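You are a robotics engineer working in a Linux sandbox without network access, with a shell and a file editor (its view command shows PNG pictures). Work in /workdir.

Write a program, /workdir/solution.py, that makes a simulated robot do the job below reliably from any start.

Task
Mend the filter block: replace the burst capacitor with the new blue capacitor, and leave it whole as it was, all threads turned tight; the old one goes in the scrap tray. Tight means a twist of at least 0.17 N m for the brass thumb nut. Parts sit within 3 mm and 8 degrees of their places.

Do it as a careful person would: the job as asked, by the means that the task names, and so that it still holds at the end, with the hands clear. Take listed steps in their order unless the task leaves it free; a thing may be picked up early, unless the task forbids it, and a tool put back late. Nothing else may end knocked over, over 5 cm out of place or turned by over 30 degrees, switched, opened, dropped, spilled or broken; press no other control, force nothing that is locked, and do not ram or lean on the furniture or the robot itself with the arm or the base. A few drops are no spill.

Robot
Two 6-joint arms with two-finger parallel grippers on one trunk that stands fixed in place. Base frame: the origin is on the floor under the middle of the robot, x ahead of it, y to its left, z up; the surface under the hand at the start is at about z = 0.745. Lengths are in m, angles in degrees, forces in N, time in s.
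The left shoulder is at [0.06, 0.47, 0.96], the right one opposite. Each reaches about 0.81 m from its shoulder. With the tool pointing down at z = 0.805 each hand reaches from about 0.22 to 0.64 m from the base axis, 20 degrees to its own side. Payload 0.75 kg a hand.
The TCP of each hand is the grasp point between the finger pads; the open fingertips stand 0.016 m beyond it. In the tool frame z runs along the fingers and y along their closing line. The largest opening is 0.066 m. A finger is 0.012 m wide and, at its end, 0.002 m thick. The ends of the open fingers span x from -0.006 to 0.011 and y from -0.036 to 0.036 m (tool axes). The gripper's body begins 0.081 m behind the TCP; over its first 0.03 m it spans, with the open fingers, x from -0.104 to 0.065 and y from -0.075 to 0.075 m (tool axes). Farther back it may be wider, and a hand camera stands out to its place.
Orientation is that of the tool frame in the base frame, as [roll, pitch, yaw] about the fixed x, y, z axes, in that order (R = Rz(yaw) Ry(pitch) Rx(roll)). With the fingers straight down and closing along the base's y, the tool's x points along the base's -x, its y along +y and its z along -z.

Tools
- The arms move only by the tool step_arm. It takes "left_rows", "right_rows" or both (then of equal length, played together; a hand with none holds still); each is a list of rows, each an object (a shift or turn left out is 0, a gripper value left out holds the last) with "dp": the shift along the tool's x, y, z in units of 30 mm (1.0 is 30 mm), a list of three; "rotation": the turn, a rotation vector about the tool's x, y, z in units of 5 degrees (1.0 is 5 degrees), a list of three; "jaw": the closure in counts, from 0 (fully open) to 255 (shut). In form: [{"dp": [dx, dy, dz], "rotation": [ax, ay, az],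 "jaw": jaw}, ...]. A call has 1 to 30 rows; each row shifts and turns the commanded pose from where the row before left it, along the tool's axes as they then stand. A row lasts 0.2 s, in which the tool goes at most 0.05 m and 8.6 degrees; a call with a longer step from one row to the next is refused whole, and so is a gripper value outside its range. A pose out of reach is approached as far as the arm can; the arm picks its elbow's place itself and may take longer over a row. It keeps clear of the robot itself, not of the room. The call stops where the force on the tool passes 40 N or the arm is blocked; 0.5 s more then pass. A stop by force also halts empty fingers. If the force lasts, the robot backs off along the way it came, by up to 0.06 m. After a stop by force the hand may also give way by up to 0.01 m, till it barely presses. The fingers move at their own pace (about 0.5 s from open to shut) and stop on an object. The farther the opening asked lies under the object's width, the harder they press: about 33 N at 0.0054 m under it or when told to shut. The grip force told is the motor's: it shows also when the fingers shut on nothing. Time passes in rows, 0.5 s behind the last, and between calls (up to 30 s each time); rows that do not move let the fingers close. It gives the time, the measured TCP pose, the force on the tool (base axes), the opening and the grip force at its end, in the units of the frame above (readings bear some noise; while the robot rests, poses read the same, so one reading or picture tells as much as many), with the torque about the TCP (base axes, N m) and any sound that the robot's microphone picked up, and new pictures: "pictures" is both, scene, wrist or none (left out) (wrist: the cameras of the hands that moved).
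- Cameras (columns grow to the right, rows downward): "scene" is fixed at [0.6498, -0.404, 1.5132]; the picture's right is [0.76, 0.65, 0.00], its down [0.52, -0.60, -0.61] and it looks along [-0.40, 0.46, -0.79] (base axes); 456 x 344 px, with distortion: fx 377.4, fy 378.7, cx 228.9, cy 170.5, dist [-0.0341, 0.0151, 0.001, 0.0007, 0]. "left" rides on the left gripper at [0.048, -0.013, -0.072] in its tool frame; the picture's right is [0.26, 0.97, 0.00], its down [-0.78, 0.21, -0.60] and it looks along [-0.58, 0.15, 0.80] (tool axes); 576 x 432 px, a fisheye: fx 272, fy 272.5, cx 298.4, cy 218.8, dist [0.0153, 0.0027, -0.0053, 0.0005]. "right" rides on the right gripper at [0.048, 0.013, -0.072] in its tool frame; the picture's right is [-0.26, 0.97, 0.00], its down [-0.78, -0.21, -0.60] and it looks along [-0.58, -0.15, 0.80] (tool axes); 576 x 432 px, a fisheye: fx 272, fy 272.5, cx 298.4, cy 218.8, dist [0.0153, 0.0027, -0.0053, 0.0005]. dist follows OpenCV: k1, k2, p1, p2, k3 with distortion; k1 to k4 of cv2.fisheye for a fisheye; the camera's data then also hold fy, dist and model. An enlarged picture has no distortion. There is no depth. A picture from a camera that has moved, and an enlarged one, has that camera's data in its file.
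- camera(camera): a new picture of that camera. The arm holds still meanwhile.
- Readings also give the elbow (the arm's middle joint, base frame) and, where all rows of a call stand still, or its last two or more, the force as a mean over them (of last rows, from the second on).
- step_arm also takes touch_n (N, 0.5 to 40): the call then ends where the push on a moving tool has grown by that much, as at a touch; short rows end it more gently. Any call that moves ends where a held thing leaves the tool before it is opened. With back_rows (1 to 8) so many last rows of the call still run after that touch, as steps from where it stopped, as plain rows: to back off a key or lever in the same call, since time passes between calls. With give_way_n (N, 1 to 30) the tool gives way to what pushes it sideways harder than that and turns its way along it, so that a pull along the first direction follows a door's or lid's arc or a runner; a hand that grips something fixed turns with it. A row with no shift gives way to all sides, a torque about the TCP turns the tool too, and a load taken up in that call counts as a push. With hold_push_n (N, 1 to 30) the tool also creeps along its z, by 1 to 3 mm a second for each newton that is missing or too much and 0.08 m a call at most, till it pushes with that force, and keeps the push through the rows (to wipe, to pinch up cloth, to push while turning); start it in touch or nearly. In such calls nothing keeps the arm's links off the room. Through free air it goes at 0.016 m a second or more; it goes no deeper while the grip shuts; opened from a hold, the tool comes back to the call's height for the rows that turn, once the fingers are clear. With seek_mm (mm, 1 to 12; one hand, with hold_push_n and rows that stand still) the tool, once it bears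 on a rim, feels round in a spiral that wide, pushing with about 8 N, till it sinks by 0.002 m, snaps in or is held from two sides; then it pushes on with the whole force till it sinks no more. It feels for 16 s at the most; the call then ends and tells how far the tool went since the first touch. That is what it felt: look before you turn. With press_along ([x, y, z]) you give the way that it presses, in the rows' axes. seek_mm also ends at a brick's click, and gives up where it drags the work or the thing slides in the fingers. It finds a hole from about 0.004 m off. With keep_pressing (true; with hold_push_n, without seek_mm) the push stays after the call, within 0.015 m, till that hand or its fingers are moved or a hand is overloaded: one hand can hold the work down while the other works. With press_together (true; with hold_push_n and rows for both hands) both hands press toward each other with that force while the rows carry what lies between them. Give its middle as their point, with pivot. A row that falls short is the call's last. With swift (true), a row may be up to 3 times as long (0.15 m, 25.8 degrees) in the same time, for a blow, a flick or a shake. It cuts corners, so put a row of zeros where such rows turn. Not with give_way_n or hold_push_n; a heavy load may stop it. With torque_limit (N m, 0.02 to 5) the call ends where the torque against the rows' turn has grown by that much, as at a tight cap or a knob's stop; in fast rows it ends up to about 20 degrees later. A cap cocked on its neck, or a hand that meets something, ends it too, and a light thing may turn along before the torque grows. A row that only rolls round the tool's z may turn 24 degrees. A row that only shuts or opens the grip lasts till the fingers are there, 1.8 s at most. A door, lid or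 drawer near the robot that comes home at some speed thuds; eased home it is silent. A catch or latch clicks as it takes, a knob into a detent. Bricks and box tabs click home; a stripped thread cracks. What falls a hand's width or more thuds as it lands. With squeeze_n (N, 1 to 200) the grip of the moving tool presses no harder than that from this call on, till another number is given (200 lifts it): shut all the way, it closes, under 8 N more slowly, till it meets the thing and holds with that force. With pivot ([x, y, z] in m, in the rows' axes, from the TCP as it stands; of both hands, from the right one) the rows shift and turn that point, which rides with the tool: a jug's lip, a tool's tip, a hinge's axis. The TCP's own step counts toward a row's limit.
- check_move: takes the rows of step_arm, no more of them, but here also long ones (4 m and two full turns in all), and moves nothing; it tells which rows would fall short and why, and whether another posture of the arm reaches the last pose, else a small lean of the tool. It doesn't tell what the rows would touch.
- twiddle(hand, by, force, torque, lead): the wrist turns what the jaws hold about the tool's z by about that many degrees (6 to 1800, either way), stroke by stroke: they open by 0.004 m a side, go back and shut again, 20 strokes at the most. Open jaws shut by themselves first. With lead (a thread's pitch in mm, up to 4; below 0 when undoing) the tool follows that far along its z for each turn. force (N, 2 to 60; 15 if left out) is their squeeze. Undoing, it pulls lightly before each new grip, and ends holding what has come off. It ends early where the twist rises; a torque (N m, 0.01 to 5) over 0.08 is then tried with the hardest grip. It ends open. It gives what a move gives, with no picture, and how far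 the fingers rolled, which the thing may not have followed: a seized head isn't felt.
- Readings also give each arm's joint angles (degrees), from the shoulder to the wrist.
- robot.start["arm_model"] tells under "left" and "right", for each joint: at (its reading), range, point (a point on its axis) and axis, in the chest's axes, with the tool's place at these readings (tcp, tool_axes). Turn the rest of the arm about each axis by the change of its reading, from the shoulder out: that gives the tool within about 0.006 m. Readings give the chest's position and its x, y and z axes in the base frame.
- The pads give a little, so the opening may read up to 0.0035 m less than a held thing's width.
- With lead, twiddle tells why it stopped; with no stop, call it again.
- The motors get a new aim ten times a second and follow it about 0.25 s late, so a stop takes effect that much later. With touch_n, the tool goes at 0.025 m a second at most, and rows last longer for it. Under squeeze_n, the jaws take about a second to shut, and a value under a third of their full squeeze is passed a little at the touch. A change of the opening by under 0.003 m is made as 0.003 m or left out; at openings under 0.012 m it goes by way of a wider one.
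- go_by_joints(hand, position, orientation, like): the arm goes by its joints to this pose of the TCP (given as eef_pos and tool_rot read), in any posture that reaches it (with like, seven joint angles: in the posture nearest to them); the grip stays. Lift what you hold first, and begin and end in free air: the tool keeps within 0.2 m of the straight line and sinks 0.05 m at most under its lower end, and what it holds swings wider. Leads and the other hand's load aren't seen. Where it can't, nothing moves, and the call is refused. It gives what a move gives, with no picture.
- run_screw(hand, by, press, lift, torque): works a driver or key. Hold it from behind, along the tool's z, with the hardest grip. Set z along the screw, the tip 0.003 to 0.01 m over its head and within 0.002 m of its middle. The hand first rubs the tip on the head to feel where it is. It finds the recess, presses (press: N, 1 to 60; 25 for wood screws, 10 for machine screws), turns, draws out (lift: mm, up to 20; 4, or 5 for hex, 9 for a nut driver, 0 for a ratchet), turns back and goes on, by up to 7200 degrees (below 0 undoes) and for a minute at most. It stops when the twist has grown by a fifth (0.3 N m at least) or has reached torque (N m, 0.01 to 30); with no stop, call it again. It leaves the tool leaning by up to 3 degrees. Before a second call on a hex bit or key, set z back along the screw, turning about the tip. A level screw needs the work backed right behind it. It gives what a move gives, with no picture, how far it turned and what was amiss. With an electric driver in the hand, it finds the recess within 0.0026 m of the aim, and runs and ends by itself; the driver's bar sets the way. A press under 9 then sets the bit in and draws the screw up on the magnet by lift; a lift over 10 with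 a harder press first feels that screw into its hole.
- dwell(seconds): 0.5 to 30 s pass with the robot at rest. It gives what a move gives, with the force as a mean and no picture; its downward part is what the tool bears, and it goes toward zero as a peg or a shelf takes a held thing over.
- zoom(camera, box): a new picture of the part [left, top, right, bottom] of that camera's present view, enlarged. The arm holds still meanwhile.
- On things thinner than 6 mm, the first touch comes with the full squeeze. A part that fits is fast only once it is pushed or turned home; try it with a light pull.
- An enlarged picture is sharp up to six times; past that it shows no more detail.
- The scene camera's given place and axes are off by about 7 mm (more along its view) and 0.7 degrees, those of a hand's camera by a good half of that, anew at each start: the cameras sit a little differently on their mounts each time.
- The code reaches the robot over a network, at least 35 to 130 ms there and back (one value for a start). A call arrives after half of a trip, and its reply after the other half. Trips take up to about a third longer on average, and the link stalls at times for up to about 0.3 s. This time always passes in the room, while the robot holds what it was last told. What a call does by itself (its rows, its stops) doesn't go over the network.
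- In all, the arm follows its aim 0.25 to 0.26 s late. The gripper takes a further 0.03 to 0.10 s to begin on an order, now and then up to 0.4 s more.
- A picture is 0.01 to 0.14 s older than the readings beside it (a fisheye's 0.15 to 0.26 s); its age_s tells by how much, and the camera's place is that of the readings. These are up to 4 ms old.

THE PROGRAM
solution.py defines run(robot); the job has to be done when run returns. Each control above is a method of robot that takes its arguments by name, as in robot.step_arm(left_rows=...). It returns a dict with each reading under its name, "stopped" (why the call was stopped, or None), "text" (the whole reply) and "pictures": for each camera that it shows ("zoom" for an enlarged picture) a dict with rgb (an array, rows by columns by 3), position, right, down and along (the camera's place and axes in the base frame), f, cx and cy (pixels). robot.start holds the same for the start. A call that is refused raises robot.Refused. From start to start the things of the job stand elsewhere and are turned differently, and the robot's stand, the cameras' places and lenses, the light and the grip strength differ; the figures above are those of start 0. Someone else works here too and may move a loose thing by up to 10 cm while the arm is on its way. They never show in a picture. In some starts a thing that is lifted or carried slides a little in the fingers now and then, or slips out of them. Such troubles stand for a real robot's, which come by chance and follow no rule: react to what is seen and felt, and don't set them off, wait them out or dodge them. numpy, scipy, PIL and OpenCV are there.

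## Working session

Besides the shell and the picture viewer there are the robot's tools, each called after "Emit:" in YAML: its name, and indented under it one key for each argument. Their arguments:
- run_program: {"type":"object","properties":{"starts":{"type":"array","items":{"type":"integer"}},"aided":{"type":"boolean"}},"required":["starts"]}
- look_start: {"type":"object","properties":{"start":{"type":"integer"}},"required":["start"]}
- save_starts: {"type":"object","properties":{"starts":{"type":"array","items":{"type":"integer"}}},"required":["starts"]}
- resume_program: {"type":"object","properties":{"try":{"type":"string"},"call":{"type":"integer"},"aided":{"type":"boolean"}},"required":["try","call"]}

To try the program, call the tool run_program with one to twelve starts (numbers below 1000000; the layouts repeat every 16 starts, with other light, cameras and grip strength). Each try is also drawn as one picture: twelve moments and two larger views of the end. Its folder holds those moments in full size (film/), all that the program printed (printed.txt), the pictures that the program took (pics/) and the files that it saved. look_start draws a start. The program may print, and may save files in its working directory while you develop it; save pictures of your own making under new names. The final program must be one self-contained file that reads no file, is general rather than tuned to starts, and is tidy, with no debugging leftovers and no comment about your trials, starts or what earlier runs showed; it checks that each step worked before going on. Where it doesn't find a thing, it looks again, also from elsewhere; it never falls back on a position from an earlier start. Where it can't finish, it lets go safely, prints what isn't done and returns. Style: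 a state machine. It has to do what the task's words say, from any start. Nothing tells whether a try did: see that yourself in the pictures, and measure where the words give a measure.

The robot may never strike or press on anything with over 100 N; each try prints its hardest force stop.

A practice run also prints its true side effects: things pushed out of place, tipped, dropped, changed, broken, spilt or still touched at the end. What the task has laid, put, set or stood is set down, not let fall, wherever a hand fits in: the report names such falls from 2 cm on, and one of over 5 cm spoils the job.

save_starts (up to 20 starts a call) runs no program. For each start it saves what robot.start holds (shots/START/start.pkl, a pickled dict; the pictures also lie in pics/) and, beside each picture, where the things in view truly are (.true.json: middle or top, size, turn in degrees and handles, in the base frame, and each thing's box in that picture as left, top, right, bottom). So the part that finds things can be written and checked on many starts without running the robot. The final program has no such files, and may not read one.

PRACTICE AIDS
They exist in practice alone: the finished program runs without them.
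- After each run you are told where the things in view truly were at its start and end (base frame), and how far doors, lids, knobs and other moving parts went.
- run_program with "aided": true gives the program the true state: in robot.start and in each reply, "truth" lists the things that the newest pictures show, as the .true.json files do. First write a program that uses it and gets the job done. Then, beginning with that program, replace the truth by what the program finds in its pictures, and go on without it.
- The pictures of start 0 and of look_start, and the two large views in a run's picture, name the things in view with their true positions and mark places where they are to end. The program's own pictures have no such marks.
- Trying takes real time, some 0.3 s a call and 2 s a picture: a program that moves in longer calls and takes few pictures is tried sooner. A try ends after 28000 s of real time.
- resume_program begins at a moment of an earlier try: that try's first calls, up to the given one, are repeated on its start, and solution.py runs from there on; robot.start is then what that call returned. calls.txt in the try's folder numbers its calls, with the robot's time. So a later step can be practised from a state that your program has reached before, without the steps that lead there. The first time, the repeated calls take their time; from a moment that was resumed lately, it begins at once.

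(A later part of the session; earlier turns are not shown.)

View /tmp/m.png

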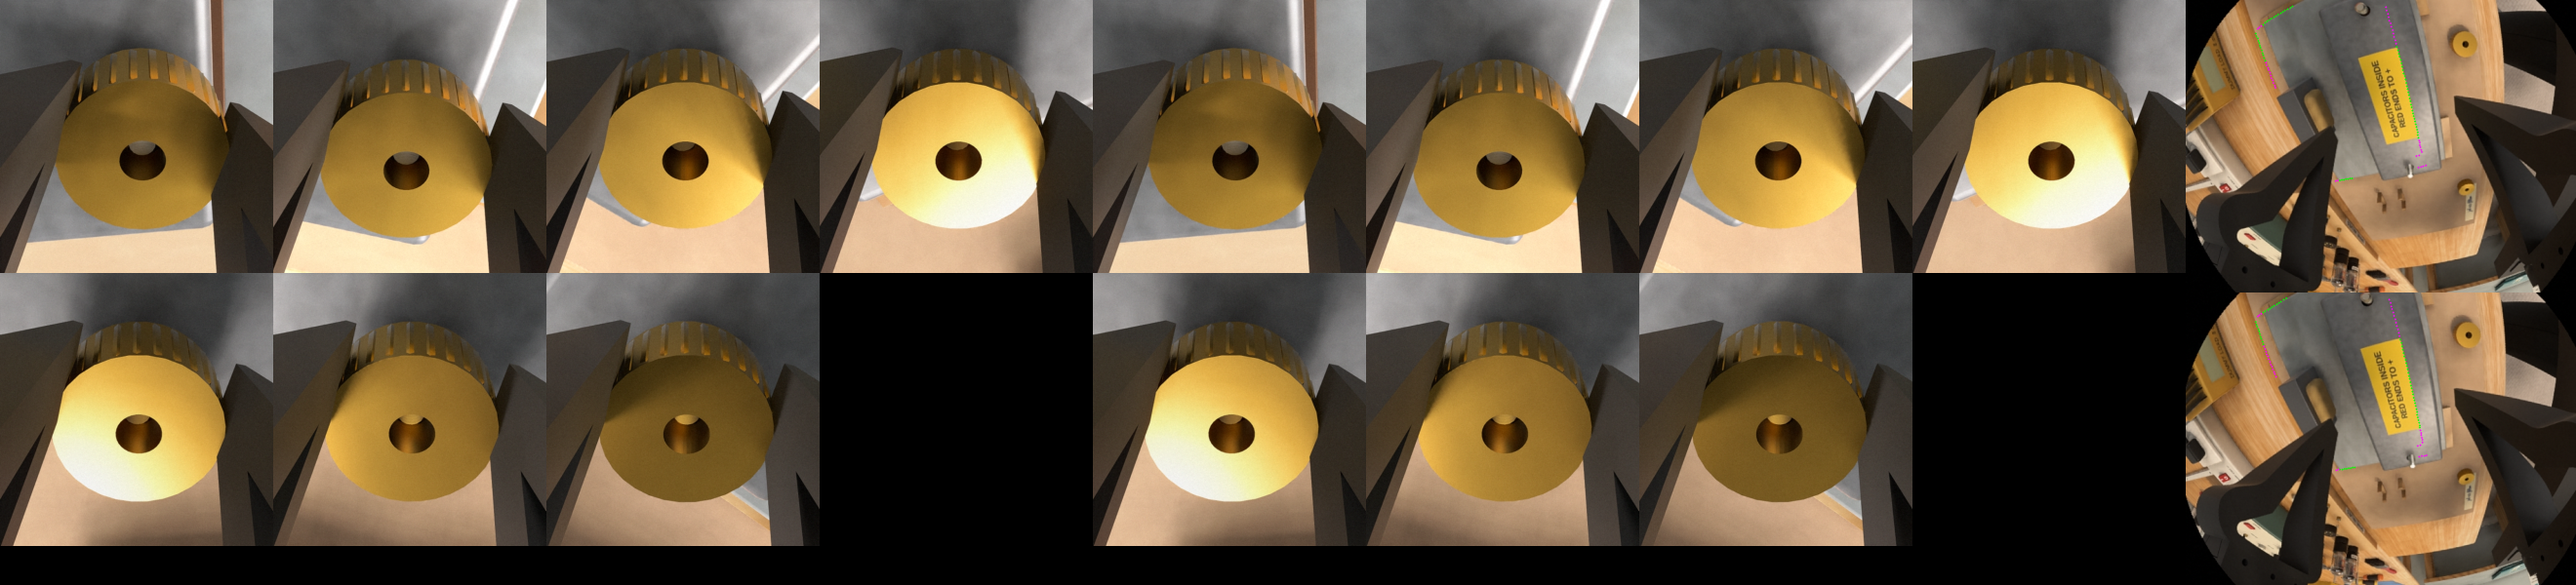

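```bash
cd /workdir; wc src/*.py; ls dev runs | head -100
```

```text
  127   517  3853 src/10_geometry.py
  300  1769 14295 src/20_pictures.py
  203  1383  9452 src/30_parts.py
  281  1445 13097 src/40_arm.py
  342  2019 16710 src/50_bench.py
  300  1447 13680 src/60_job.py
 1553  8580 71087 total
dev:
b2.py
b3.py
b4.py
bundle.py
collect.py
core.py
devtail.py
ed.py
geo.py
last.sh
mk.sh
mont.py
show.py
src_v0
src_v1
src_v2
sum.py
t1.py
t10.py
t11.py
t12.py
t13.py
t14.py
t15.py
t16.py
t17.py
t18.py
t19.py
t2.pkl
t2.py
t20.py
t3.pkl
t3.py
t4.py
t5.py
t6.py
t7.py
t8.py
t9.py
tc.sh
tr.sh
trayfit.py
trk.py
xlib.py
xp.py

runs:
002_start0
003_start0
004_start0
005_start0
006_start0
007_start0
007_start2
008_start0
008_start2
011_start0
012_start0
013_start0
013_start15
014_start0
015_start0
016_start1
016_start13
016_start4
016_start9
017_start13
017_start6
018_start13
018_start6
019_start13
019_start6
020_start13
020_start6
021_start13
022_start13
023_start13
024_start13
025_start1
026_start1
027_start13
028_start1
029_start0
029_start1
029_start4
029_start7
030_start0
030_start12
030_start3
030_start9
031_start9
032_start17
032_start20
033_start17
034_start17
035_start18
035_start21
035_start22
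035_start23
```

```bash
cd /workdir; cat src/10_geometry.py src/40_arm.py
```

```text
"""Replace the burst capacitor of the filter block and close the block again.

Lengths are in mm and angles in degrees, and places are counted from the middle of the closed
cover's top, with x toward the choke.  The motor readings are too coarse for the job, so every fine
move is steered by fitting edge models of the parts to the pictures of the hand cameras.
"""
import itertools
import math
from collections import Counter
from contextlib import suppress

import cv2
import numpy as np
from scipy.ndimage import gaussian_filter1d, map_coordinates
from scipy.spatial.transform import Rotation

inv = np.linalg.inv
norm = np.linalg.norm
SAME = np.eye(4)
X, Y, UP = np.eye(3)


class Trouble(Exception):
    """A step did not work."""


# ---------------------------------------------------------------- rigid poses and solids

def pose(turn=None, place=(0, 0, 0)):
    m = np.eye(4)
    m[:3, 3] = place
    if turn is not None:
        m[:3, :3] = turn
    return m


def shift(x=0.0, y=0.0, z=0.0):
    return pose(place=(x, y, z))


def rot(vector):
    return Rotation.from_rotvec(vector, degrees=True).as_matrix()


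def rotvec(matrix):
    return Rotation.from_matrix(matrix[:3, :3]).as_rotvec(degrees=True)


def spin(angle, axis=UP):
    return pose(rot(angle * axis))


def apply(m, points):
    return np.asarray(points, float) @ m[:3, :3].T + m[:3, 3]


def difference(target, now):
    """The shift and the turn, in the outer frame's axes, that lead from one pose to another."""
    return np.r_[target[:3, 3] - now[:3, 3], rotvec(target[:3, :3] @ now[:3, :3].T)]


def displaced(m, six):
    return pose(rot(six[3:]) @ m[:3, :3], m[:3, 3] + six[:3])


def distance(a, b):
    """How far apart two poses are, as seen from above."""
    return norm(a[:2, 3] - b[:2, 3])


def from_axes(axes, place):
    u, _, v = np.linalg.svd(np.array(axes, float).T)
    return pose(u @ v, place)


def heading(m):
    return math.degrees(math.atan2(m[1, 0], m[0, 0]))


def lean(m):
    """How far the z axis of a pose is from plumb."""
    return math.degrees(math.acos(min(abs(m[2, 2]), 1.0)))


def levelled(m):
    return shift(*m[:3, 3]) @ spin(heading(m))


def wrap(angle, period=360.0):
    return (angle + period / 2) % period - period / 2


def downward(place, yaw=0.0):
    """A tool pose with the fingers down; at yaw 0 they close along y and the camera is at -x."""
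    return pose(rot(yaw * UP) @ np.diag([-1.0, 1.0, -1.0]), place)


class Solid:
    """A box between two corners, with its edges rounded."""

    def __init__(self, low, high, rounding=0.0, frame=SAME):
        self.low, self.high = np.array(low, float), np.array(high, float)
        self.rounding, self.frame, self.inward = rounding, frame, inv(frame)

    def moved(self, m):
        return Solid(self.low, self.high, self.rounding, m @ self.frame)

    def clearance(self, points):
        p = apply(self.inward, points)
        out = np.maximum(self.low - p, p - self.high) + self.rounding
        return norm(np.maximum(out, 0), axis=-1) + np.minimum(out.max(-1), 0) - self.rounding

    def top_at(self, place):
        """The height of its top, if it lies under or over this place."""
        top = apply(self.frame, (self.low + self.high) / 2)[2] + (self.high[2] - self.low[2]) / 2
        return top if self.clearance([*place[:2], top - self.rounding - 0.5]) < 0 else -math.inf

    def hides(self, points, eye):
        """Which of the points cannot be seen from the eye."""
        p = apply(self.inward, points)
        ray = apply(self.inward, eye) - p
        ray = np.where(abs(ray) < 1e-6, 1e-6, ray)
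        a, b = (self.low + self.rounding / 4 - p) / ray, (self.high - self.rounding / 4 - p) / ray
        enter, leave = np.minimum(a, b).max(1), np.maximum(a, b).min(1)
        return (leave > np.maximum(enter, 1.5 / norm(ray, axis=1))) & (enter < 1)


# ---------------------------------------------------------------- the arms

FRICTION = np.array([0.25, 0.72, 0.28, 0.05, 0.13, 0.15])   # how far each joint trails its aim
EASY_SPAN, MAX_SPAN = 588.0, 597.0                          # from the shoulder to the wrist
LIGHT_GRIP, FULL_GRIP = 15, 200                             # N
MAX_ROLL = 160.0                                            # of the last joint


def closure(gap):
    return int(round(255 * (1 - gap / OPEN)))


class Link:
    """The robot, with its newest readings."""

    def __init__(self, robot):
        self.robot, self.start, self.readings = robot, robot.start, robot.start
        self.origin = shift(z=BLOCK_HEIGHT)
        self.heard = ''

    def call(self, name, **arguments):
        try:
            reply = getattr(self.robot, name)(**arguments)
        except self.robot.Refused as refusal:
            raise Trouble(f'{name} was refused: {refusal}') from None
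        if 'left_eef_pos' in reply:
            self.readings = reply
        self.heard += str(reply.get('heard', ''))
        return reply


class Arm:
    """One arm.  Its poses are true ones: the readings, put right by what the camera last saw."""

    def __init__(self, link, name):
        self.link, self.name = link, name
        self.side = 1 if name == 'left' else -1
        model = link.start['arm_model'][name]
        chest = inv(link.origin) @ shift(*1000 * np.array(link.start['chest position']))
        self.used = [0, 1, 3, 4, 5, 6]
        self.zero = np.array(model['at'])[self.used]
        self.axes = np.array(model['axis'])[self.used] @ chest[:3, :3].T
        self.axes /= norm(self.axes, axis=1)[:, None]
        self.points = apply(chest, 1000 * np.array(model['point'])[self.used])
        self.tool_at_zero = chest @ from_axes(model['tool_axes'], 1000 * np.array(model['tcp']))
        self.wrist = apply(inv(self.tool_at_zero), self.points[4])
        self.roll_sense = np.sign(self.axes[5] @ self.tool_at_zero[:3, 2])
        self.lens = Picture(link.start['pictures'][name], link.origin)
        self.told_mount = inv(self.read_pose(link.start)) @ self.lens.camera
        self.mount = self.told_mount
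        self.home = inv(link.origin) @ downward((290, self.side * 390, BLOCK_HEIGHT + 150))
        self.calibrated, self.sightings = False, []
        self.error = np.zeros(6)
        self.lead = np.zeros(6)

    # readings

    def reading(self, key):
        return np.array(self.link.readings[f'{self.name}_{key}'])

    def read_pose(self, readings):
        turn = Rotation.from_euler('xyz', readings[f'{self.name}_tool_rot'], degrees=True).as_matrix()
        return inv(self.link.origin) @ pose(turn, 1000 * np.array(readings[f'{self.name}_eef_pos']))

    @property
    def pose(self):
        return displaced(self.read_pose(self.link.readings), self.error)

    @property
    def joints(self):
        return self.reading('joint angles')[self.used]

    @property
    def gap(self):
        return 1000 * float(self.reading('finger_gap'))

    @property
    def twist(self):
        """The torque that resists a clockwise turn of the tool, with the wrist's own friction."""
        along = (self.link.origin @ self.read_pose(self.link.readings))[:3, 2]
        return -float(self.reading('wrist_torque') @ along)

    # kinematics

    def forward(self, joints):
        """The tool's pose at these joint angles, and how it changes with each of them."""
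        m, axes, points = np.eye(4), [], []
        for axis, point, angle in zip(self.axes, self.points, joints - self.zero):
            axes.append(m[:3, :3] @ axis)
            points.append(apply(m, point))
            turn = rot(axis * angle)
            m = m @ pose(turn, point - turn @ point)
        m = m @ self.tool_at_zero
        return m, np.c_[np.radians(np.cross(axes, m[:3, 3] - np.array(points))), axes].T

    def inverse(self, target, joints):
        for _ in range(25):
            now, slope = self.forward(joints)
            miss = difference(target, now)
            if norm(miss) < 0.01:
                return joints
            step = np.linalg.solve(slope, miss)
            joints = joints + step / max(1.0, abs(step).max() / 15)
        raise Trouble(f'the {self.name} hand cannot reach its goal')

    def span(self, target):
        return norm(apply(displaced(target, -self.error), self.wrist) - self.points[1])

    def roll_joint(self, target):
        """About the angle of the last joint at a pose with the fingers down."""
        outward = apply(target, self.wrist) - self.points[1]
        bearing = math.degrees(math.atan2(outward[1], outward[0]))
        return self.roll_sense * wrap(bearing - heading(target) + 180)

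    def eased(self, target, span=EASY_SPAN):
        """The pose, leant toward the shoulder as far as the arm needs to reach it."""
        axis = np.cross(UP, self.points[1] - target[:3, 3])
        for angle in np.arange(0, 45, 0.5):
            leant = pose(rot(angle * axis / norm(axis)) @ target[:3, :3], target[:3, 3])
            if self.span(leant) <= span:
                return leant
        raise Trouble(f'the {self.name} hand cannot reach its goal')

    # moves

    def step(self, rows, **options):
        """Play rows; gives the reason if they were stopped."""
        return self.link.call('step_arm', **{f'{self.name}_rows': rows}, **options)['stopped']

    def play(self, path, jaw=None, rest=0, **options):
        """Go through these joint angles, a row each, with each aim led by the joint's friction."""
        start = before = self.joints
        lead, rows = self.lead, []
        aim = self.forward(before + lead)[0]
        for joints in path:
            moves = abs(joints - before) > 0.02
            lead = np.where(moves, np.sign(joints - before) * FRICTION, lead)
            before, new_aim = np.where(moves, joints, before), self.forward(joints + lead)[0]
            step = inv(aim) @ new_aim
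            rows.append({'dp': list(step[:3, 3] / 30), 'rotation': list(rotvec(step) / 5)})
            aim = new_aim
        rows += [{'dp': [0, 0, 0]} for _ in range(rest)]
        if jaw is not None:
            rows[0]['jaw'] = closure(jaw)
        for first in range(0, len(rows), 30):
            stopped = self.step(rows[first:first + 30], **options)
            if stopped:
                self.lead = np.zeros(6)
                return stopped
        moved = self.joints - start
        plain = (abs(moved) > 0.15) & (len(path) <= 2)
        self.lead = np.where(plain, np.sign(moved) * FRICTION, lead)
        return None

    def path(self, target, step):
        """Joint angles along the straight way to a pose."""
        joints = self.joints
        start, way = self.forward(joints)[0], difference(target, self.pose)
        end = rot(way[3:]) @ start[:3, :3]
        axis = np.cross(start[:3, 2], end[:, 2])
        tilt = axis * math.degrees(math.atan2(norm(axis), start[:3, 2] @ end[:, 2])) / (norm(axis) + 1e-12)
        wound = self.roll_sense * (self.roll_joint(target) - joints[5])
        roll = wound + wrap(heading(start[:3, :3].T @ rot(-tilt) @ end) - wound)
        count = math.ceil(max(norm(way[:3]) / step, (abs(roll) + norm(tilt)) / 7.0, 1e-6))
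        path = []
        for part in np.arange(1, count + 1) / count:
            turn = rot(part * tilt) @ start[:3, :3] @ rot(part * roll * UP)
            joints = self.inverse(pose(turn, start[:3, 3] + part * way[:3]), joints)
            path.append(joints)
        return path

    def move(self, target, step=30.0, **options):
        """Go straight to a pose; gives the reason if the move was stopped."""
        return self.play(self.path(target, step), **options)

    def go(self, target, step=30.0, **options):
        """Go straight to a pose through free air."""
        stopped = self.move(target, step, **options)
        if stopped:
            raise Trouble(f'the {self.name} hand was stopped: {stopped}')

    def settle(self, target, within, height=2.5, tries=5):
        """Creep up on a pose.  The big joints move in jerks, so the wrist does as much as it can."""
        weights = 1 / np.array([within, within, height, 1.6 * within, 1.6 * within, 1.1 * within])
        for _ in range(tries):
            miss = difference(target, self.pose) * weights
            if max(norm(miss[:2]), abs(miss[2]), norm(miss[3:5]), abs(miss[5])) < 1:
                return
            joints = self.joints
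            slope = self.forward(joints)[1] * weights[:, None]
            options = []
            for big in ((), (0,), (2,), (1,), (0, 2), (0, 1), (1, 2), (0, 1, 2)):
                free, step = [*big, 3, 4, 5], np.zeros(6)
                step[free] = 0.9 * np.linalg.lstsq(slope[:, free], miss, rcond=None)[0]
                take_up = abs(np.sign(step) * FRICTION - self.lead) * abs(np.sign(step)) * norm(slope[:3], axis=0)
                options.append((norm(slope @ step - miss) ** 2 + norm(0.08 * take_up) ** 2 + 0.4 * len(big), step))
            step = min(options, key=lambda option: option[0])[1]
            if abs(step).max() > 3:
                self.go(target, 8, rest=1)
            else:
                self.play([joints + step / 2, joints + step], rest=1)

    def sink(self, depth, step=2.0, **options):
        """Go straight down from where the hand is."""
        return self.move(shift(z=-depth) @ self.pose, step, **options)

    def rise(self, height, step=10.0, **options):
        return self.move(self.eased(shift(z=height) @ self.pose, MAX_SPAN), step, **options)

    def press(self, force, seek=None):
        """Push down with a force, feeling round for a hole if seek is given, and go slack again."""
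        options = {} if seek is None else {'seek_mm': seek}
        self.step([{'dp': [0, 0, 0]}] * (2 if seek else 10), hold_push_n=force, press_along=list(-self.pose[2, :3]),
                  **options)
        self.lead = np.zeros(6)
        self.sink(8, 1, touch_n=0.5)        # a stop puts the aim back to where the hand is

    def roll(self, angle, rise=0.0, step=23.5, **options):
        """Turn the tool about its own axis, clockwise from behind, while it moves up by rise."""
        count = max(1, math.ceil(abs(angle) / step))
        rows = [{'dp': [0, 0, -rise / 30 / count], 'rotation': [0, 0, angle / count / 5]} for _ in range(count)]
        return self.step(rows, **options)

    def roll_left(self, sense):
        """The roll that takes the last joint to the end of its travel, clockwise for sense 1."""
        return sense * MAX_ROLL - self.roll_sense * self.joints[5]

    def grip(self, gap, force=None):
        options = {} if force is None else {'squeeze_n': force}
        self.step([{'jaw': closure(gap)}], **options)
        return self.gap

    # pictures

    def picture(self, around=None):
        """A picture from the hand's camera, enlarged to these points if they are given."""
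        if around is None:
            data = self.link.call('camera', camera=self.name)['pictures'][self.name]
        else:
            at = self.lens.project(apply(inv(self.pose @ self.mount), around))
            size = np.array(self.lens.rgb.shape[1::-1])
            half = np.clip(np.ptp(at, axis=0).max() / 2 + 10, 48, 170)
            middle = ((at.min(0) + at.max(0)) / 2).clip(half, size - half)
            box = [int(v) for v in (*(middle - half), *(middle + half))]
            data = self.link.call('zoom', camera=self.name, box=box)['pictures']['zoom']
        picture = Picture(data, self.link.origin)
        picture.read_tool = picture.camera @ inv(self.told_mount)
        picture.gap = self.gap
        self.place_camera(picture)
        return picture

    def place_camera(self, picture):
        picture.tool = displaced(picture.read_tool, self.error)
        picture.camera = picture.tool @ self.mount

    def calibrate(self):
        """Find from the open fingertips how the camera sits on the hand."""
        edges = finger_edges(self.gap)
        picture = self.picture(apply(self.pose, edges.points))
        to_camera = inv(picture.tool) @ picture.camera
        frame = pose(to_camera[:3, :3], (4, 0, TIP))
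        local = edges.moved(inv(frame))
        fit = search(picture, lambda eye: local, picture.tool @ frame, (6, 6, 6, 0.5, 0.5, 0.5), 9, 0.75,
                     past_fingers=False)
        if fit.share > 0.6:
            self.mount, self.calibrated = frame @ inv(fit.pose) @ picture.camera, True

    def correct(self, picture, block):
        """Put the readings right, given where the block was seen."""
        self.error = difference(inv(block) @ picture.tool, picture.read_tool)
        self.place_camera(picture)
        self.sightings.insert(0, (picture.tool, picture.spread, self.error))

    def recall(self, target):
        """The readings' error changes with the posture: take up the one that was best seen near a pose."""
        def doubt(sighting):
            return norm(difference(target, sighting[0]) * [1, 1, 1, 0.6, 0.6, 0.6]) + 50 * sighting[1]
        if self.sightings:
            self.error = min(self.sightings, key=doubt)[2]
```

```bash
cd /workdir; cat src/20_pictures.py src/30_parts.py
```

```text
# ---------------------------------------------------------------- pictures and edge fitting

class Picture:
    """A picture with its lens and the camera pose that came with it."""

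    def __init__(self, data, origin):
        self.rgb = np.asarray(data['rgb'], np.float32)
        self.focal = np.array([data['f'], data.get('fy', data['f'])])
        self.centre = np.array([data['cx'], data['cy']])
        self.fisheye = data.get('model') == 'fisheye'
        self.dist = data.get('dist')
        self.camera = inv(origin) @ from_axes([data['right'], data['down'], data['along']],
                                              1000 * np.array(data['position']))
        self.tool = self.read_tool = self.gap = self.spread = None
        self.maps = {}

    def project(self, points):
        """Pixels of points that are given in the camera's frame."""
        p = np.asarray(points, float)
        if self.fisheye:
            r = np.maximum(np.hypot(p[..., 0], p[..., 1]), 1e-9)
            t = np.arctan2(r, p[..., 2])
            flat = p[..., :2] * (t * np.polyval([*self.dist[::-1], 1], t * t) / r)[..., None]
        else:
            flat = p[..., :2] / np.maximum(p[..., 2:], 1e-3)
            if self.dist is not None:
                r2 = (flat ** 2).sum(-1, keepdims=True).clip(0, 2)
                flat = flat * (1 + self.dist[0] * r2 + self.dist[1] * r2 ** 2)
        return flat * self.focal + self.centre

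    def pixels(self, points):
        return self.project(apply(inv(self.camera), points))

    def map(self, name):
        """A colour measure over the whole picture."""
        if name not in self.maps:
            self.maps[name] = MEASURES[name](*self.rgb.transpose(2, 0, 1))
        return self.maps[name]

    def sample(self, name, pixels):
        return map_coordinates(self.map(name), [pixels[..., 1], pixels[..., 0]], order=1, cval=np.nan)

    def under_fingers(self, pixels):
        hidden = np.zeros(pixels.shape[:-1], bool)
        if self.tool is None:
            return hidden
        to_camera = inv(self.camera) @ self.tool
        if 'fingers' not in self.maps:
            mask = np.zeros(self.rgb.shape[:2], np.uint8)
            for side in (-1, 1):
                solid = (FINGER_SOLID + [0, self.gap / 2, 0]) * [1, side, 1]
                for near, far in zip(solid, solid[1:]):
                    corners = self.project(apply(to_camera, np.vstack([near, far])))
                    cv2.fillConvexPoly(mask, cv2.convexHull(corners.clip(-9999, 9999).astype(np.int32)), 1)
            self.maps['fingers'] = cv2.dilate(mask, np.ones((7, 7), np.uint8)).astype(np.float32)
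        return self.sample('fingers', pixels) > 0


MEASURES = {
    'warm': lambda r, g, b: (r - b) / (r + b + 30),
    'blue': lambda r, g, b: (b - r) / (r + b + 30),
    'yellow': lambda r, g, b: (np.minimum(r, g) - b) / (np.minimum(r, g) + b + 30),
    'red': lambda r, g, b: (r - np.maximum(g, b)) / (r + np.maximum(g, b) + 30),
    'dark': lambda r, g, b: -0.3 * np.log(r + g + b + 60),
    'brown': lambda r, g, b: MEASURES['yellow'](r, g, b) + MEASURES['dark'](r, g, b),
}


class Edges:
    """Points along edges of a part.  Seen from the camera, the colour measure of each point is
    higher on the left of its direction than on the right."""

    def __init__(self, points, directions, measures):
        self.points, self.directions = np.asarray(points, float), np.asarray(directions, float)
        self.measures = np.broadcast_to(measures, len(self.points))

    def __add__(self, other):
        return Edges(np.vstack([self.points, other.points]), np.vstack([self.directions, other.directions]),
                     np.concatenate([self.measures, other.measures]))

    def __getitem__(self, keep):
        return Edges(self.points[keep], self.directions[keep], self.measures[keep])

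    def __neg__(self):
        return Edges(self.points, -self.directions, self.measures)

    def moved(self, m):
        return Edges(apply(m, self.points), self.directions @ m[:3, :3].T, self.measures)

    def unhidden(self, eye, solids):
        hidden = np.zeros(len(self.points), bool)
        for solid in solids:
            hidden |= solid.hides(self.points, eye)
        return self[~hidden]

    def outline(self, eye, depth=None, slant=0.0):
        """What is seen of an upright body that has this anticlockwise rim: the far side of the rim,
        where the line of sight passes it with at least this slant, and, if its depth is given, the
        near side of its foot."""
        near = ((eye - self.points) * (np.cross(self.directions, UP) + slant * UP)).sum(1) > 0
        return self[~near] if depth is None else self[~near] + self[near].moved(shift(z=-depth))


def segment(a, b, measure, step=2.0, margin=1.5):
    a, b = np.array(a, float), np.array(b, float)
    length = norm(b - a)
    along = np.linspace(margin, length - margin, max(2, int(length / step)))
    direction = (b - a) / length
    return Edges(a + along[:, None] * direction, np.tile(direction, (len(along), 1)), measure)


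def rectangle(x0, x1, y0, y1, z, measure, step=2.0, margin=2.0):
    corners = [(x0, y0, z), (x1, y0, z), (x1, y1, z), (x0, y1, z)]
    sides = [segment(corners[i], corners[(i + 1) % 4], measure, step, margin) for i in range(4)]
    return sides[0] + sides[1] + sides[2] + sides[3]


def circle(centre, radius, measure, count=48, first=0.0, sweep=2 * math.pi):
    a = first + (np.arange(count) + 0.5) * sweep / count
    radial = np.c_[np.cos(a), np.sin(a), 0 * a]
    return Edges(np.array(centre) + radius * radial, np.cross(UP, radial), measure)


def edge_pixels(picture, to_camera, edges):
    """Where the edges fall in the picture, and their unit normals toward the higher measure."""
    at = picture.project(apply(to_camera, edges.points))
    along = picture.project(apply(to_camera, edges.points + 0.1 * edges.directions)) - at
    along /= norm(along, axis=1)[:, None] + 1e-12
    return at, along[:, ::-1] * [1, -1]


def sample_edges(picture, edges, pixels):
    values = np.empty(pixels.shape[:-1], np.float32)
    for name in set(edges.measures):
        values[edges.measures == name] = picture.sample(name, pixels[edges.measures == name])
    return values


def in_view(picture, to_camera, edges, past_fingers=True):
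    local = apply(to_camera, edges.points)
    at = picture.project(local)
    size = np.array(picture.rgb.shape[1::-1])
    seen = (local[:, 2] > 0.42 * norm(local, axis=1)) & (at > 7).all(1) & (at < size - 8).all(1)
    if past_fingers:
        seen &= ~picture.under_fingers(at)
    return edges[seen]


def across(at, normal, offsets):
    """Pixels on three lines that cross an edge at each of its points."""
    along = normal[:, ::-1] * [-1, 1]
    return [(at + k * along)[:, None] + offsets[:, None] * normal[:, None] for k in (-1.5, 0, 1.5)]


def peak_offset(offsets, values, scores):
    """For each row, where its values peak near the best score."""
    i, rows = scores.argmax(1).clip(1, len(offsets) - 2), np.arange(len(values))
    a, b, c = values[rows, i - 1], values[rows, i], values[rows, i + 1]
    return (offsets[i] + 0.25 * ((a - c) / np.minimum(a - 2 * b + c, -1e-9)).clip(-1, 1))[:, None]


def find_steps(picture, to_camera, edges, reach):
    """For each edge point the best step in its colour measure within reach (pixels) across it."""
    at, normal = edge_pixels(picture, to_camera, edges)
    offsets = np.arange(-reach - 3, reach + 3.01, 0.5)
    profile = sum(sample_edges(picture, edges, line) for line in across(at, normal, offsets)) / 3
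    slope = np.nan_to_num(2 * gaussian_filter1d(profile, 1.8, axis=1, order=1))
    peak = np.zeros_like(slope)
    peak[:, 3:-3] = (slope[:, 3:-3] >= slope[:, 2:-4]) & (slope[:, 3:-3] > slope[:, 4:-2])
    score = peak * slope * np.exp(-0.5 * (offsets / reach) ** 2)
    at = at + peak_offset(offsets, slope, score) * normal
    return np.where((edges.measures == 'dark')[:, None], at, sharpened(picture, at, normal)), normal, score.max(1) > 0.008


def sharpened(picture, at, normal):
    """Blur shifts a step in a colour ratio toward its darker side; the plain colour change stays put."""
    offsets = np.arange(-6, 6.01, 0.5)
    profile = np.dstack([sum(map_coordinates(channel, line.T[::-1], order=1).T for line in across(at, normal, offsets))
                         for channel in picture.rgb.transpose(2, 0, 1)])
    slope = gaussian_filter1d(profile - profile.mean(2, keepdims=True), 1.8, axis=1, order=1)
    change = (slope * slope[:, offsets == 0]).sum(2)
    return at + peak_offset(offsets, change, np.where(abs(offsets) <= 2, change, -np.inf)) * normal


class Fit:
    """The pose of a part that best explains a picture.

    model(eye) gives the edges that can be seen from eye, both in the part's frame.  slack tells how
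    far the guess may be off along the part's axes and about them, through pivot.  share is the worst
    part of the edges that was found, over all directions of shift; spread is the uncertainty left."""

    def __init__(self, picture, model, guess, slack, pivot=(0, 0, 0), reaches=(16, 10, 6, 3, 3), past_fingers=True):
        start = inv(picture.camera) @ guess
        slack = np.maximum(np.array(slack, float), 1e-3)

        def placed(v):
            turn = rot(v[3:])
            return start @ pose(turn, v[:3] + pivot - turn @ pivot)

        six = np.zeros(6)
        self.pose, self.share, self.spread = guess, 0.0, slack
        for reach in reaches:
            to_camera = placed(six)
            edges = in_view(picture, to_camera, model(inv(to_camera)[:3, 3]), past_fingers)
            if len(edges.points) < 20:
                return
            targets, normal, found = find_steps(picture, to_camera, edges, reach)

            def misses(v):
                return ((picture.project(apply(placed(v), edges.points)) - targets) * normal).sum(1)

            for scale in (reach / 2, reach / 3, reach / 5, reach / 5):
                miss = misses(six)
                slope = np.array([misses(six + d) - miss for d in 1e-3 * np.eye(6)]).T / 1e-3
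                weight = found / (1 + (miss / scale) ** 2) ** 2 / (2 * scale) ** 2
                normal_matrix = slope.T @ (slope * weight[:, None]) + np.diag(slack ** -2)
                six = six - np.linalg.solve(normal_matrix, slope.T @ (weight * miss) + six / slack ** 2)
        pixels_per_mm = picture.focal[0] / norm(apply(to_camera, edges.points), axis=1)
        self.edges, self.good = edges, found & (abs(misses(six)) < np.maximum(1.2, 0.25 * pixels_per_mm))
        self.pose = picture.camera @ placed(six)
        self.spread = np.sqrt(np.diag(inv(normal_matrix)))
        pull = slope[:, :2] / (norm(slope[:, :2], axis=1)[:, None] + 1e-9)
        shares = np.linalg.solve(pull.T @ pull + np.eye(2), pull[self.good].T @ pull[self.good])
        self.share = float(np.linalg.eigvals(shares).real.min())


def contrast(picture, edges, poses, width):
    """For each pose of a part, how well its edges part high from low colour measures."""
    scores = []
    for m in poses:
        at, normal = edge_pixels(picture, inv(picture.camera) @ m, edges)
        sides = sample_edges(picture, edges, at[:, None] + normal[:, None] * np.array([[width], [-width]]))
        scores.append(np.nan_to_num(sides[:, 0] - sides[:, 1]).clip(-0.15, 0.15).mean())
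    return np.array(scores)


def search(picture, model, guess, slack, span, enough=0.7, **options):
    """Like Fit, for a guess that may be off by up to span along the part's x and y."""
    best = Fit(picture, model, guess, slack, **options)
    if best.share >= enough:
        return best
    to_camera = inv(picture.camera) @ guess
    edges = in_view(picture, to_camera, model(inv(to_camera)[:3, 3]), options.get('past_fingers', True))
    if len(edges.points) < 20:
        return best
    step = span / 6
    grid = np.mgrid[-6:7, -6:7].reshape(2, -1).T * step
    depth = np.median(norm(apply(to_camera, edges.points), axis=1))
    scores = contrast(picture, edges, [guess @ shift(*g) for g in grid], max(3.0, step * picture.focal[0] / depth))
    for _ in range(4):
        top = grid[scores.argmax()]
        scores[norm(grid - top, axis=1) < 1.5 * step] = -1
        fit = Fit(picture, model, guess @ shift(*top), slack, **options)
        if fit.share > best.share + 0.05:
            best = fit
        if best.share >= enough:
            break
    return best


def colours(picture, measure, points):
    """A colour measure at points of the room; nan where they are not in view."""
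    local = apply(inv(picture.camera), points)
    at = picture.project(local)
    values = picture.sample(measure, at)
    values[(local[..., 2] < 0.42 * norm(local, axis=-1)) | picture.under_fingers(at)] = np.nan
    return values


def level_grid(x0, x1, y0, y1, z, cell):
    x, y = np.mgrid[x0:x1 + cell / 2:cell, y0:y1 + cell / 2:cell]
    return np.dstack([x, y, np.full(x.shape, z, float)])


def likely_poses(picture, patches, area, height, yaws, count=5):
    """Level poses in an area at which the patches (measure, x0, x1, y0, y1) of a part stand out
    from what lies around them, with their scores, best first."""
    cell = 2.0
    grid = level_grid(*area, height, cell)
    half = cell * math.ceil(max(math.hypot(max(-x0, x1), max(-y0, y1)) + 14 for _, x0, x1, y0, y1 in patches) / cell)
    near = level_grid(-half, half, -half, half, 0, cell)
    scores = np.zeros((len(yaws), *grid.shape[:2]), np.float32)
    for measure, x0, x1, y0, y1 in patches:
        plan = colours(picture, measure, grid)
        if np.isnan(plan).all():
            return []
        plan = np.nan_to_num(plan - np.nanmedian(plan))
        for k, yaw in enumerate(yaws):
            out = Solid((x0, y0, -99), (x1, y1, 99), frame=spin(yaw)).clearance(near)
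            inside, around = out <= 0, (out > 4) & (out < 12)
            kernel = inside / inside.sum() - 1.5 * around / around.sum()
            scores[k] += cv2.filter2D(plan, -1, kernel.astype(np.float32), borderType=cv2.BORDER_CONSTANT)
    found = []
    for _ in range(count):
        k, i, j = np.unravel_index(scores.argmax(), scores.shape)
        found.append((scores[k, i, j], shift(*grid[i, j]) @ spin(yaws[k])))
        scores[:, max(i - 9, 0):i + 10, max(j - 9, 0):j + 10] = -9
    return found


# ---------------------------------------------------------------- the hand and the block

OPEN = 66.0
TIP = 16.0                      # the fingertips stand so far beyond the TCP
# Cross-sections of a finger from its tip up, with y counted from its inner face.
FINGER_SOLID = np.array([[(x0, 0, z), (x1, 0, z), (x1, y, z), (x0, y, z)] for x0, x1, y, z in (
    (-1.5, 9.5, 1.5, 16), (-4.5, 13.5, 9, -4), (-7, 19, 18, -25), (-9, 24, 34, -33), (-12, 24, 45, -55))], float)
FINGER_POINTS = np.array([(1 - u) * a + u * b for a, b in zip(FINGER_SOLID, FINGER_SOLID[1:]) for u in (0, 0.33, 0.67)])
FINGER_POINTS = np.vstack([*FINGER_POINTS, *(FINGER_POINTS + np.roll(FINGER_POINTS, 1, axis=1)) / 2])
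BODY_POINTS = np.vstack([*level_grid(-104, 64, -72, 72, -81, 24), *level_grid(36, 68, -32, 32, -62, 16)])

TABLE_Z, BOARD_Z, PLATE_Z, DECK_Z = -73.0, -61.0, -37.5, -35.6
BLOCK_HEIGHT = 745.0 - TABLE_Z  # over the floor
BOARD = (-97.0, 123.0, -310.0, 310.0)
STUD_Y, STUD_TOP = 64.0, 12.0
SLOTS, SLOT_Z = (-38.0, 0.0, 38.0), -21.0
PITCH, THREAD = 1.0, 5.5        # a nut leaves its thread so high over the cover

GROUND = [Solid((-999, -999, -200), (999, 999, TABLE_Z)), Solid((*BOARD[::2], -200), (*BOARD[1::2], BOARD_Z))]
CHOKE = Solid((57, -30, -40), (90, 30, 6))
STUDS = [Solid((-3, y - 3, DECK_Z), (3, y + 3, STUD_TOP), 3) for y in (-STUD_Y, STUD_Y)]
CLIPS = Solid((-22, -50, DECK_Z), (22, 50, -23.5))      # bear a capacitor that is not pushed home
FIXTURES = [Solid((-40, -100, BOARD_Z), (96, 100, PLATE_Z), 2), CHOKE, *STUDS,
            Solid((-52, 58, BOARD_Z), (108, 112, -54)), Solid((-52, -112, BOARD_Z), (108, -58, -54)),   # cleats
            Solid((24, 140, BOARD_Z), (66, 180, -38))]                                                  # wooden rest

LABEL = rectangle(-13, 13, -35.05, 35.05, 0.3, 'warm')
DECK = rectangle(-34, 34, -82, 82, -36.9, 'warm', 3, 3)
PLATE = rectangle(-40, 96, -100, 100, -40.6, 'blue', 3, 4)


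def hand_points(gap):
    finger = FINGER_POINTS + [0, gap / 2, 0]
    return np.vstack([finger, finger * [1, -1, 1], BODY_POINTS])


def finger_edges(gap):
    """The outlines of both fingertips, in the tool's frame."""
    sides = []
    for y, flare in ((-gap / 2, -8.7), (gap / 2, 8.7)):
        sides.append(segment((-4.3, y, -4), (-1, y, TIP), 'dark', 1, 1) + segment((-1, y, TIP), (9, y, TIP), 'dark', 1, 1)
                     + segment((9.5, y, TIP), (13.6, y + flare, -4), 'dark', 1, 4))
    return sides[0] + -sides[1]


def block_edges(eye, solids, cover=None):
    """The edges by which the block is known, with the label if the cover's pose is given."""
    edges = DECK.outline(eye, 1.1) + PLATE.outline(eye, slant=0.22)
    return (edges if cover is None else edges + LABEL.moved(cover)).unhidden(eye, [CHOKE, *solids])


def find_block(picture):
    """The closed block, wherever it is in the picture, or None."""
    area = (0, 800, -500, 500)
    for _, guess in likely_poses(picture, Cover.patches, area, 0, range(-90, 90, 10), 3):
        for turn in (0, 180):
            label = Fit(picture, lambda eye: LABEL, guess @ spin(turn), (10, 10, 20, 1, 1, 10), reaches=(8, 5, 3))
            if label.share > 0.4:
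                fit = search(picture, lambda eye: block_edges(eye, Cover.solids, SAME), label.pose, (10, 10, 10, 4, 4, 4), 6)
                if fit.share > 0.55:
                    return fit.pose
    return None


# ---------------------------------------------------------------- the loose parts

class Part:
    """A loose part: how it looks, how it is held, and where it is.

    rest: the height of its origin over what it lies on; patches: coloured areas at the height
    patch_z; pinch: the point between the pads, in the part's frame and in the tool's; width and
    opening: the gap when it is held and before; lift: how far it has to go straight up or down."""

    twists = (0,)                           # the turns that its patches leave in doubt
    play = (1, 1, 10)                       # how far it may be turned from where it is expected
    margin = 5.0                            # how far inside the board's edge it is laid
    small = True                            # whether it can lie on other parts

    def __init__(self, name, home=None):
        self.name, self.home = name, home
        self.pose = home
        self.seated, self.lost = home is not None, home is None
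        self.arm = self.held = None         # the arm that holds it, and its pose in that arm's tool

    @property
    def place(self):
        return self.pose if self.arm is None else self.arm.pose @ self.held

    def lay(self, at):
        """Note that it lies loose at this pose."""
        self.pose, self.arm, self.seated, self.lost = at, None, False, False

    def lose(self):
        """Note that it has to be looked for, near its last place."""
        self.lay(self.place)
        self.lost = True

    def seat(self, at):
        """Note that it is part of the block again."""
        self.pose, self.arm, self.seated, self.lost = at, None, True, False

    def alike(self, at):
        """The poses that cannot be told from this one."""
        return [at]

    def grips(self):
        """The tool poses, in the part's frame, in which it can be held."""
        in_part, in_tool = self.pinch
        return [shift(*in_part) @ spin(yaw) @ spin(angle, Y) @ downward((0, 0, 0)) @ shift(*-np.array(in_tool))
                for yaw in self.grip_yaws for angle in (0, -6, 6, -12, 12, -18, 18)]


class Nut(Part):
    rest, patch_z, yaws, play = 0.0, 8.0, (0,), (1, 1, 0)
    patches = [('yellow', -10, 10, -10, 10)]
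    solids = [Solid((-12.5, -12.5, 0), (12.5, 12.5, 11), 4)]
    pinch, grip_yaws = ((0, 0, 5.5), (0, 0, 14)), (0,)
    width, opening, lift = 23.0, 38.0, 18.0
    RIM = circle((0, 0, 10.7), 12.6, 'yellow')

    def __init__(self, name, home):
        super().__init__(name, home)
        self.turns = 0.0                    # by which it is undone
        self.tight, self.cocked = True, False

    @property
    def height(self):
        return min(max(self.turns * PITCH, 0.0), THREAD)

    def edges(self, eye):
        return self.RIM.outline(eye, 10.4) + circle((0, 0, 11), 3.2, 'dark' if self.arm is None else 'red', 16)

    def alike(self, at):
        return [levelled(at) @ spin(yaw - heading(at)) for yaw in range(0, 360, 30)]


class Cover(Part):
    rest, patch_z, yaws, small = 36.0, 0.0, range(-90, 90, 10), False
    patches = [('yellow', -12, 12, -34, 34)]
    solids = [Solid((-29, -76, -36), (29, 76, 0), 2)]
    pinch, grip_yaws = ((0, 0, -9), (2, 0, 9)), (-90, 90)
    width, opening, lift, margin = 57.5, OPEN, 30.0, -12.0

    def lay(self, at):
        super().lay(at @ spin(180 * (abs(wrap(heading(at) - heading(self.place))) > 90)))

    def edges(self, eye):
        return LABEL + circle((0, -STUD_Y, 0), 3.5, 'dark', 12) + circle((0, STUD_Y, 0), 3.5, 'dark', 12)


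class Capacitor(Part):
    """Its x axis points to the red end."""
    rest, patch_z, yaws, play = 11.0, 3.0, range(0, 360, 15), (0, 2, 10)
    solids = [Solid((-25, -11, -11), (25, 11, 11), 11)]
    pinch, grip_yaws = ((0, 0, 0), (2, 0, 10)), (0, 180)
    width, opening, lift = 21.0, 31.0, 25.0

    def __init__(self, name, colour, home=None):
        super().__init__(name, home)
        self.colour = colour

    @property
    def patches(self):
        return [(self.colour, -19, 13, -9, 9), ('red', 15, 21, -9, 9)]

    def edges(self, eye):
        def rim(x, radius, measure):
            """A ring round the axis, and where the side, the chamfer and the end face the eye along it."""
            ring = circle((0, 0, x), radius, measure, 28).moved(pose([[0, 0, 1], [1, 0, 0], [0, 1, 0]]))
            ray = eye - ring.points
            outward, beyond = (ray * ring.points)[:, 1:].sum(1) / radius, ray[:, 0] * np.sign(x)
            return ring if x < 0 else -ring, outward > 0, 0.4 * outward + beyond > 0, beyond > 0

        ring, side, _, _ = rim(15, 11, 'red')
        edges = -ring[side]
        for sign, measure in ((1, 'red'), (-1, self.colour)):
            ring, side, chamfer, _ = rim(sign * 20, 11, measure)
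            edges = edges + ring[side & ~chamfer] + -ring[chamfer & ~side]
            ring, _, chamfer, end = rim(sign * 21, 8.4, measure)
            edges = edges + (ring[chamfer] if sign < 0 else ring[chamfer & ~end] + -ring[end & ~chamfer])
        middle, half = math.atan2(eye[2], eye[1]), math.acos(min(11 / math.hypot(eye[1], eye[2]), 0.9))
        for sign in (-1, 1):
            y, z = 11 * math.cos(middle + sign * half), 11 * math.sin(middle + sign * half)
            side = segment((-19, y, z), (13, y, z), self.colour, 1.5) + segment((15, y, z), (20, y, z), 'red', 1.5, 1)
            edges = edges + (side if sign > 0 else -side)
        return edges

    def alike(self, at):
        return [at @ spin(angle, X) for angle in (0, -4, 4, -8, 8, -12, 12, -16, 16, -20, 20)]


class Tray(Part):
    """Its origin lies in the middle of its floor."""
    rest, patch_z, yaws, twists, small = 4.0, 10.0, range(-90, 90, 10), (0, 90), False
    patches = [('red', -44, 44, -54, 54)]
    solids = [Solid((-50, -60, -4), (-45, 60, 21)), Solid((45, -60, -4), (50, 60, 21)),
              Solid((-50, -60, -4), (50, -55, 21)), Solid((-50, 55, -4), (50, 60, 21)), Solid((-50, -60, -4), (50, 60, 0))]
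    RIM = rectangle(-49, 49, -58, 58, 21.5, 'red', 3, 8)

    def edges(self, eye):
        return self.RIM.outline(eye, 21.5)
```

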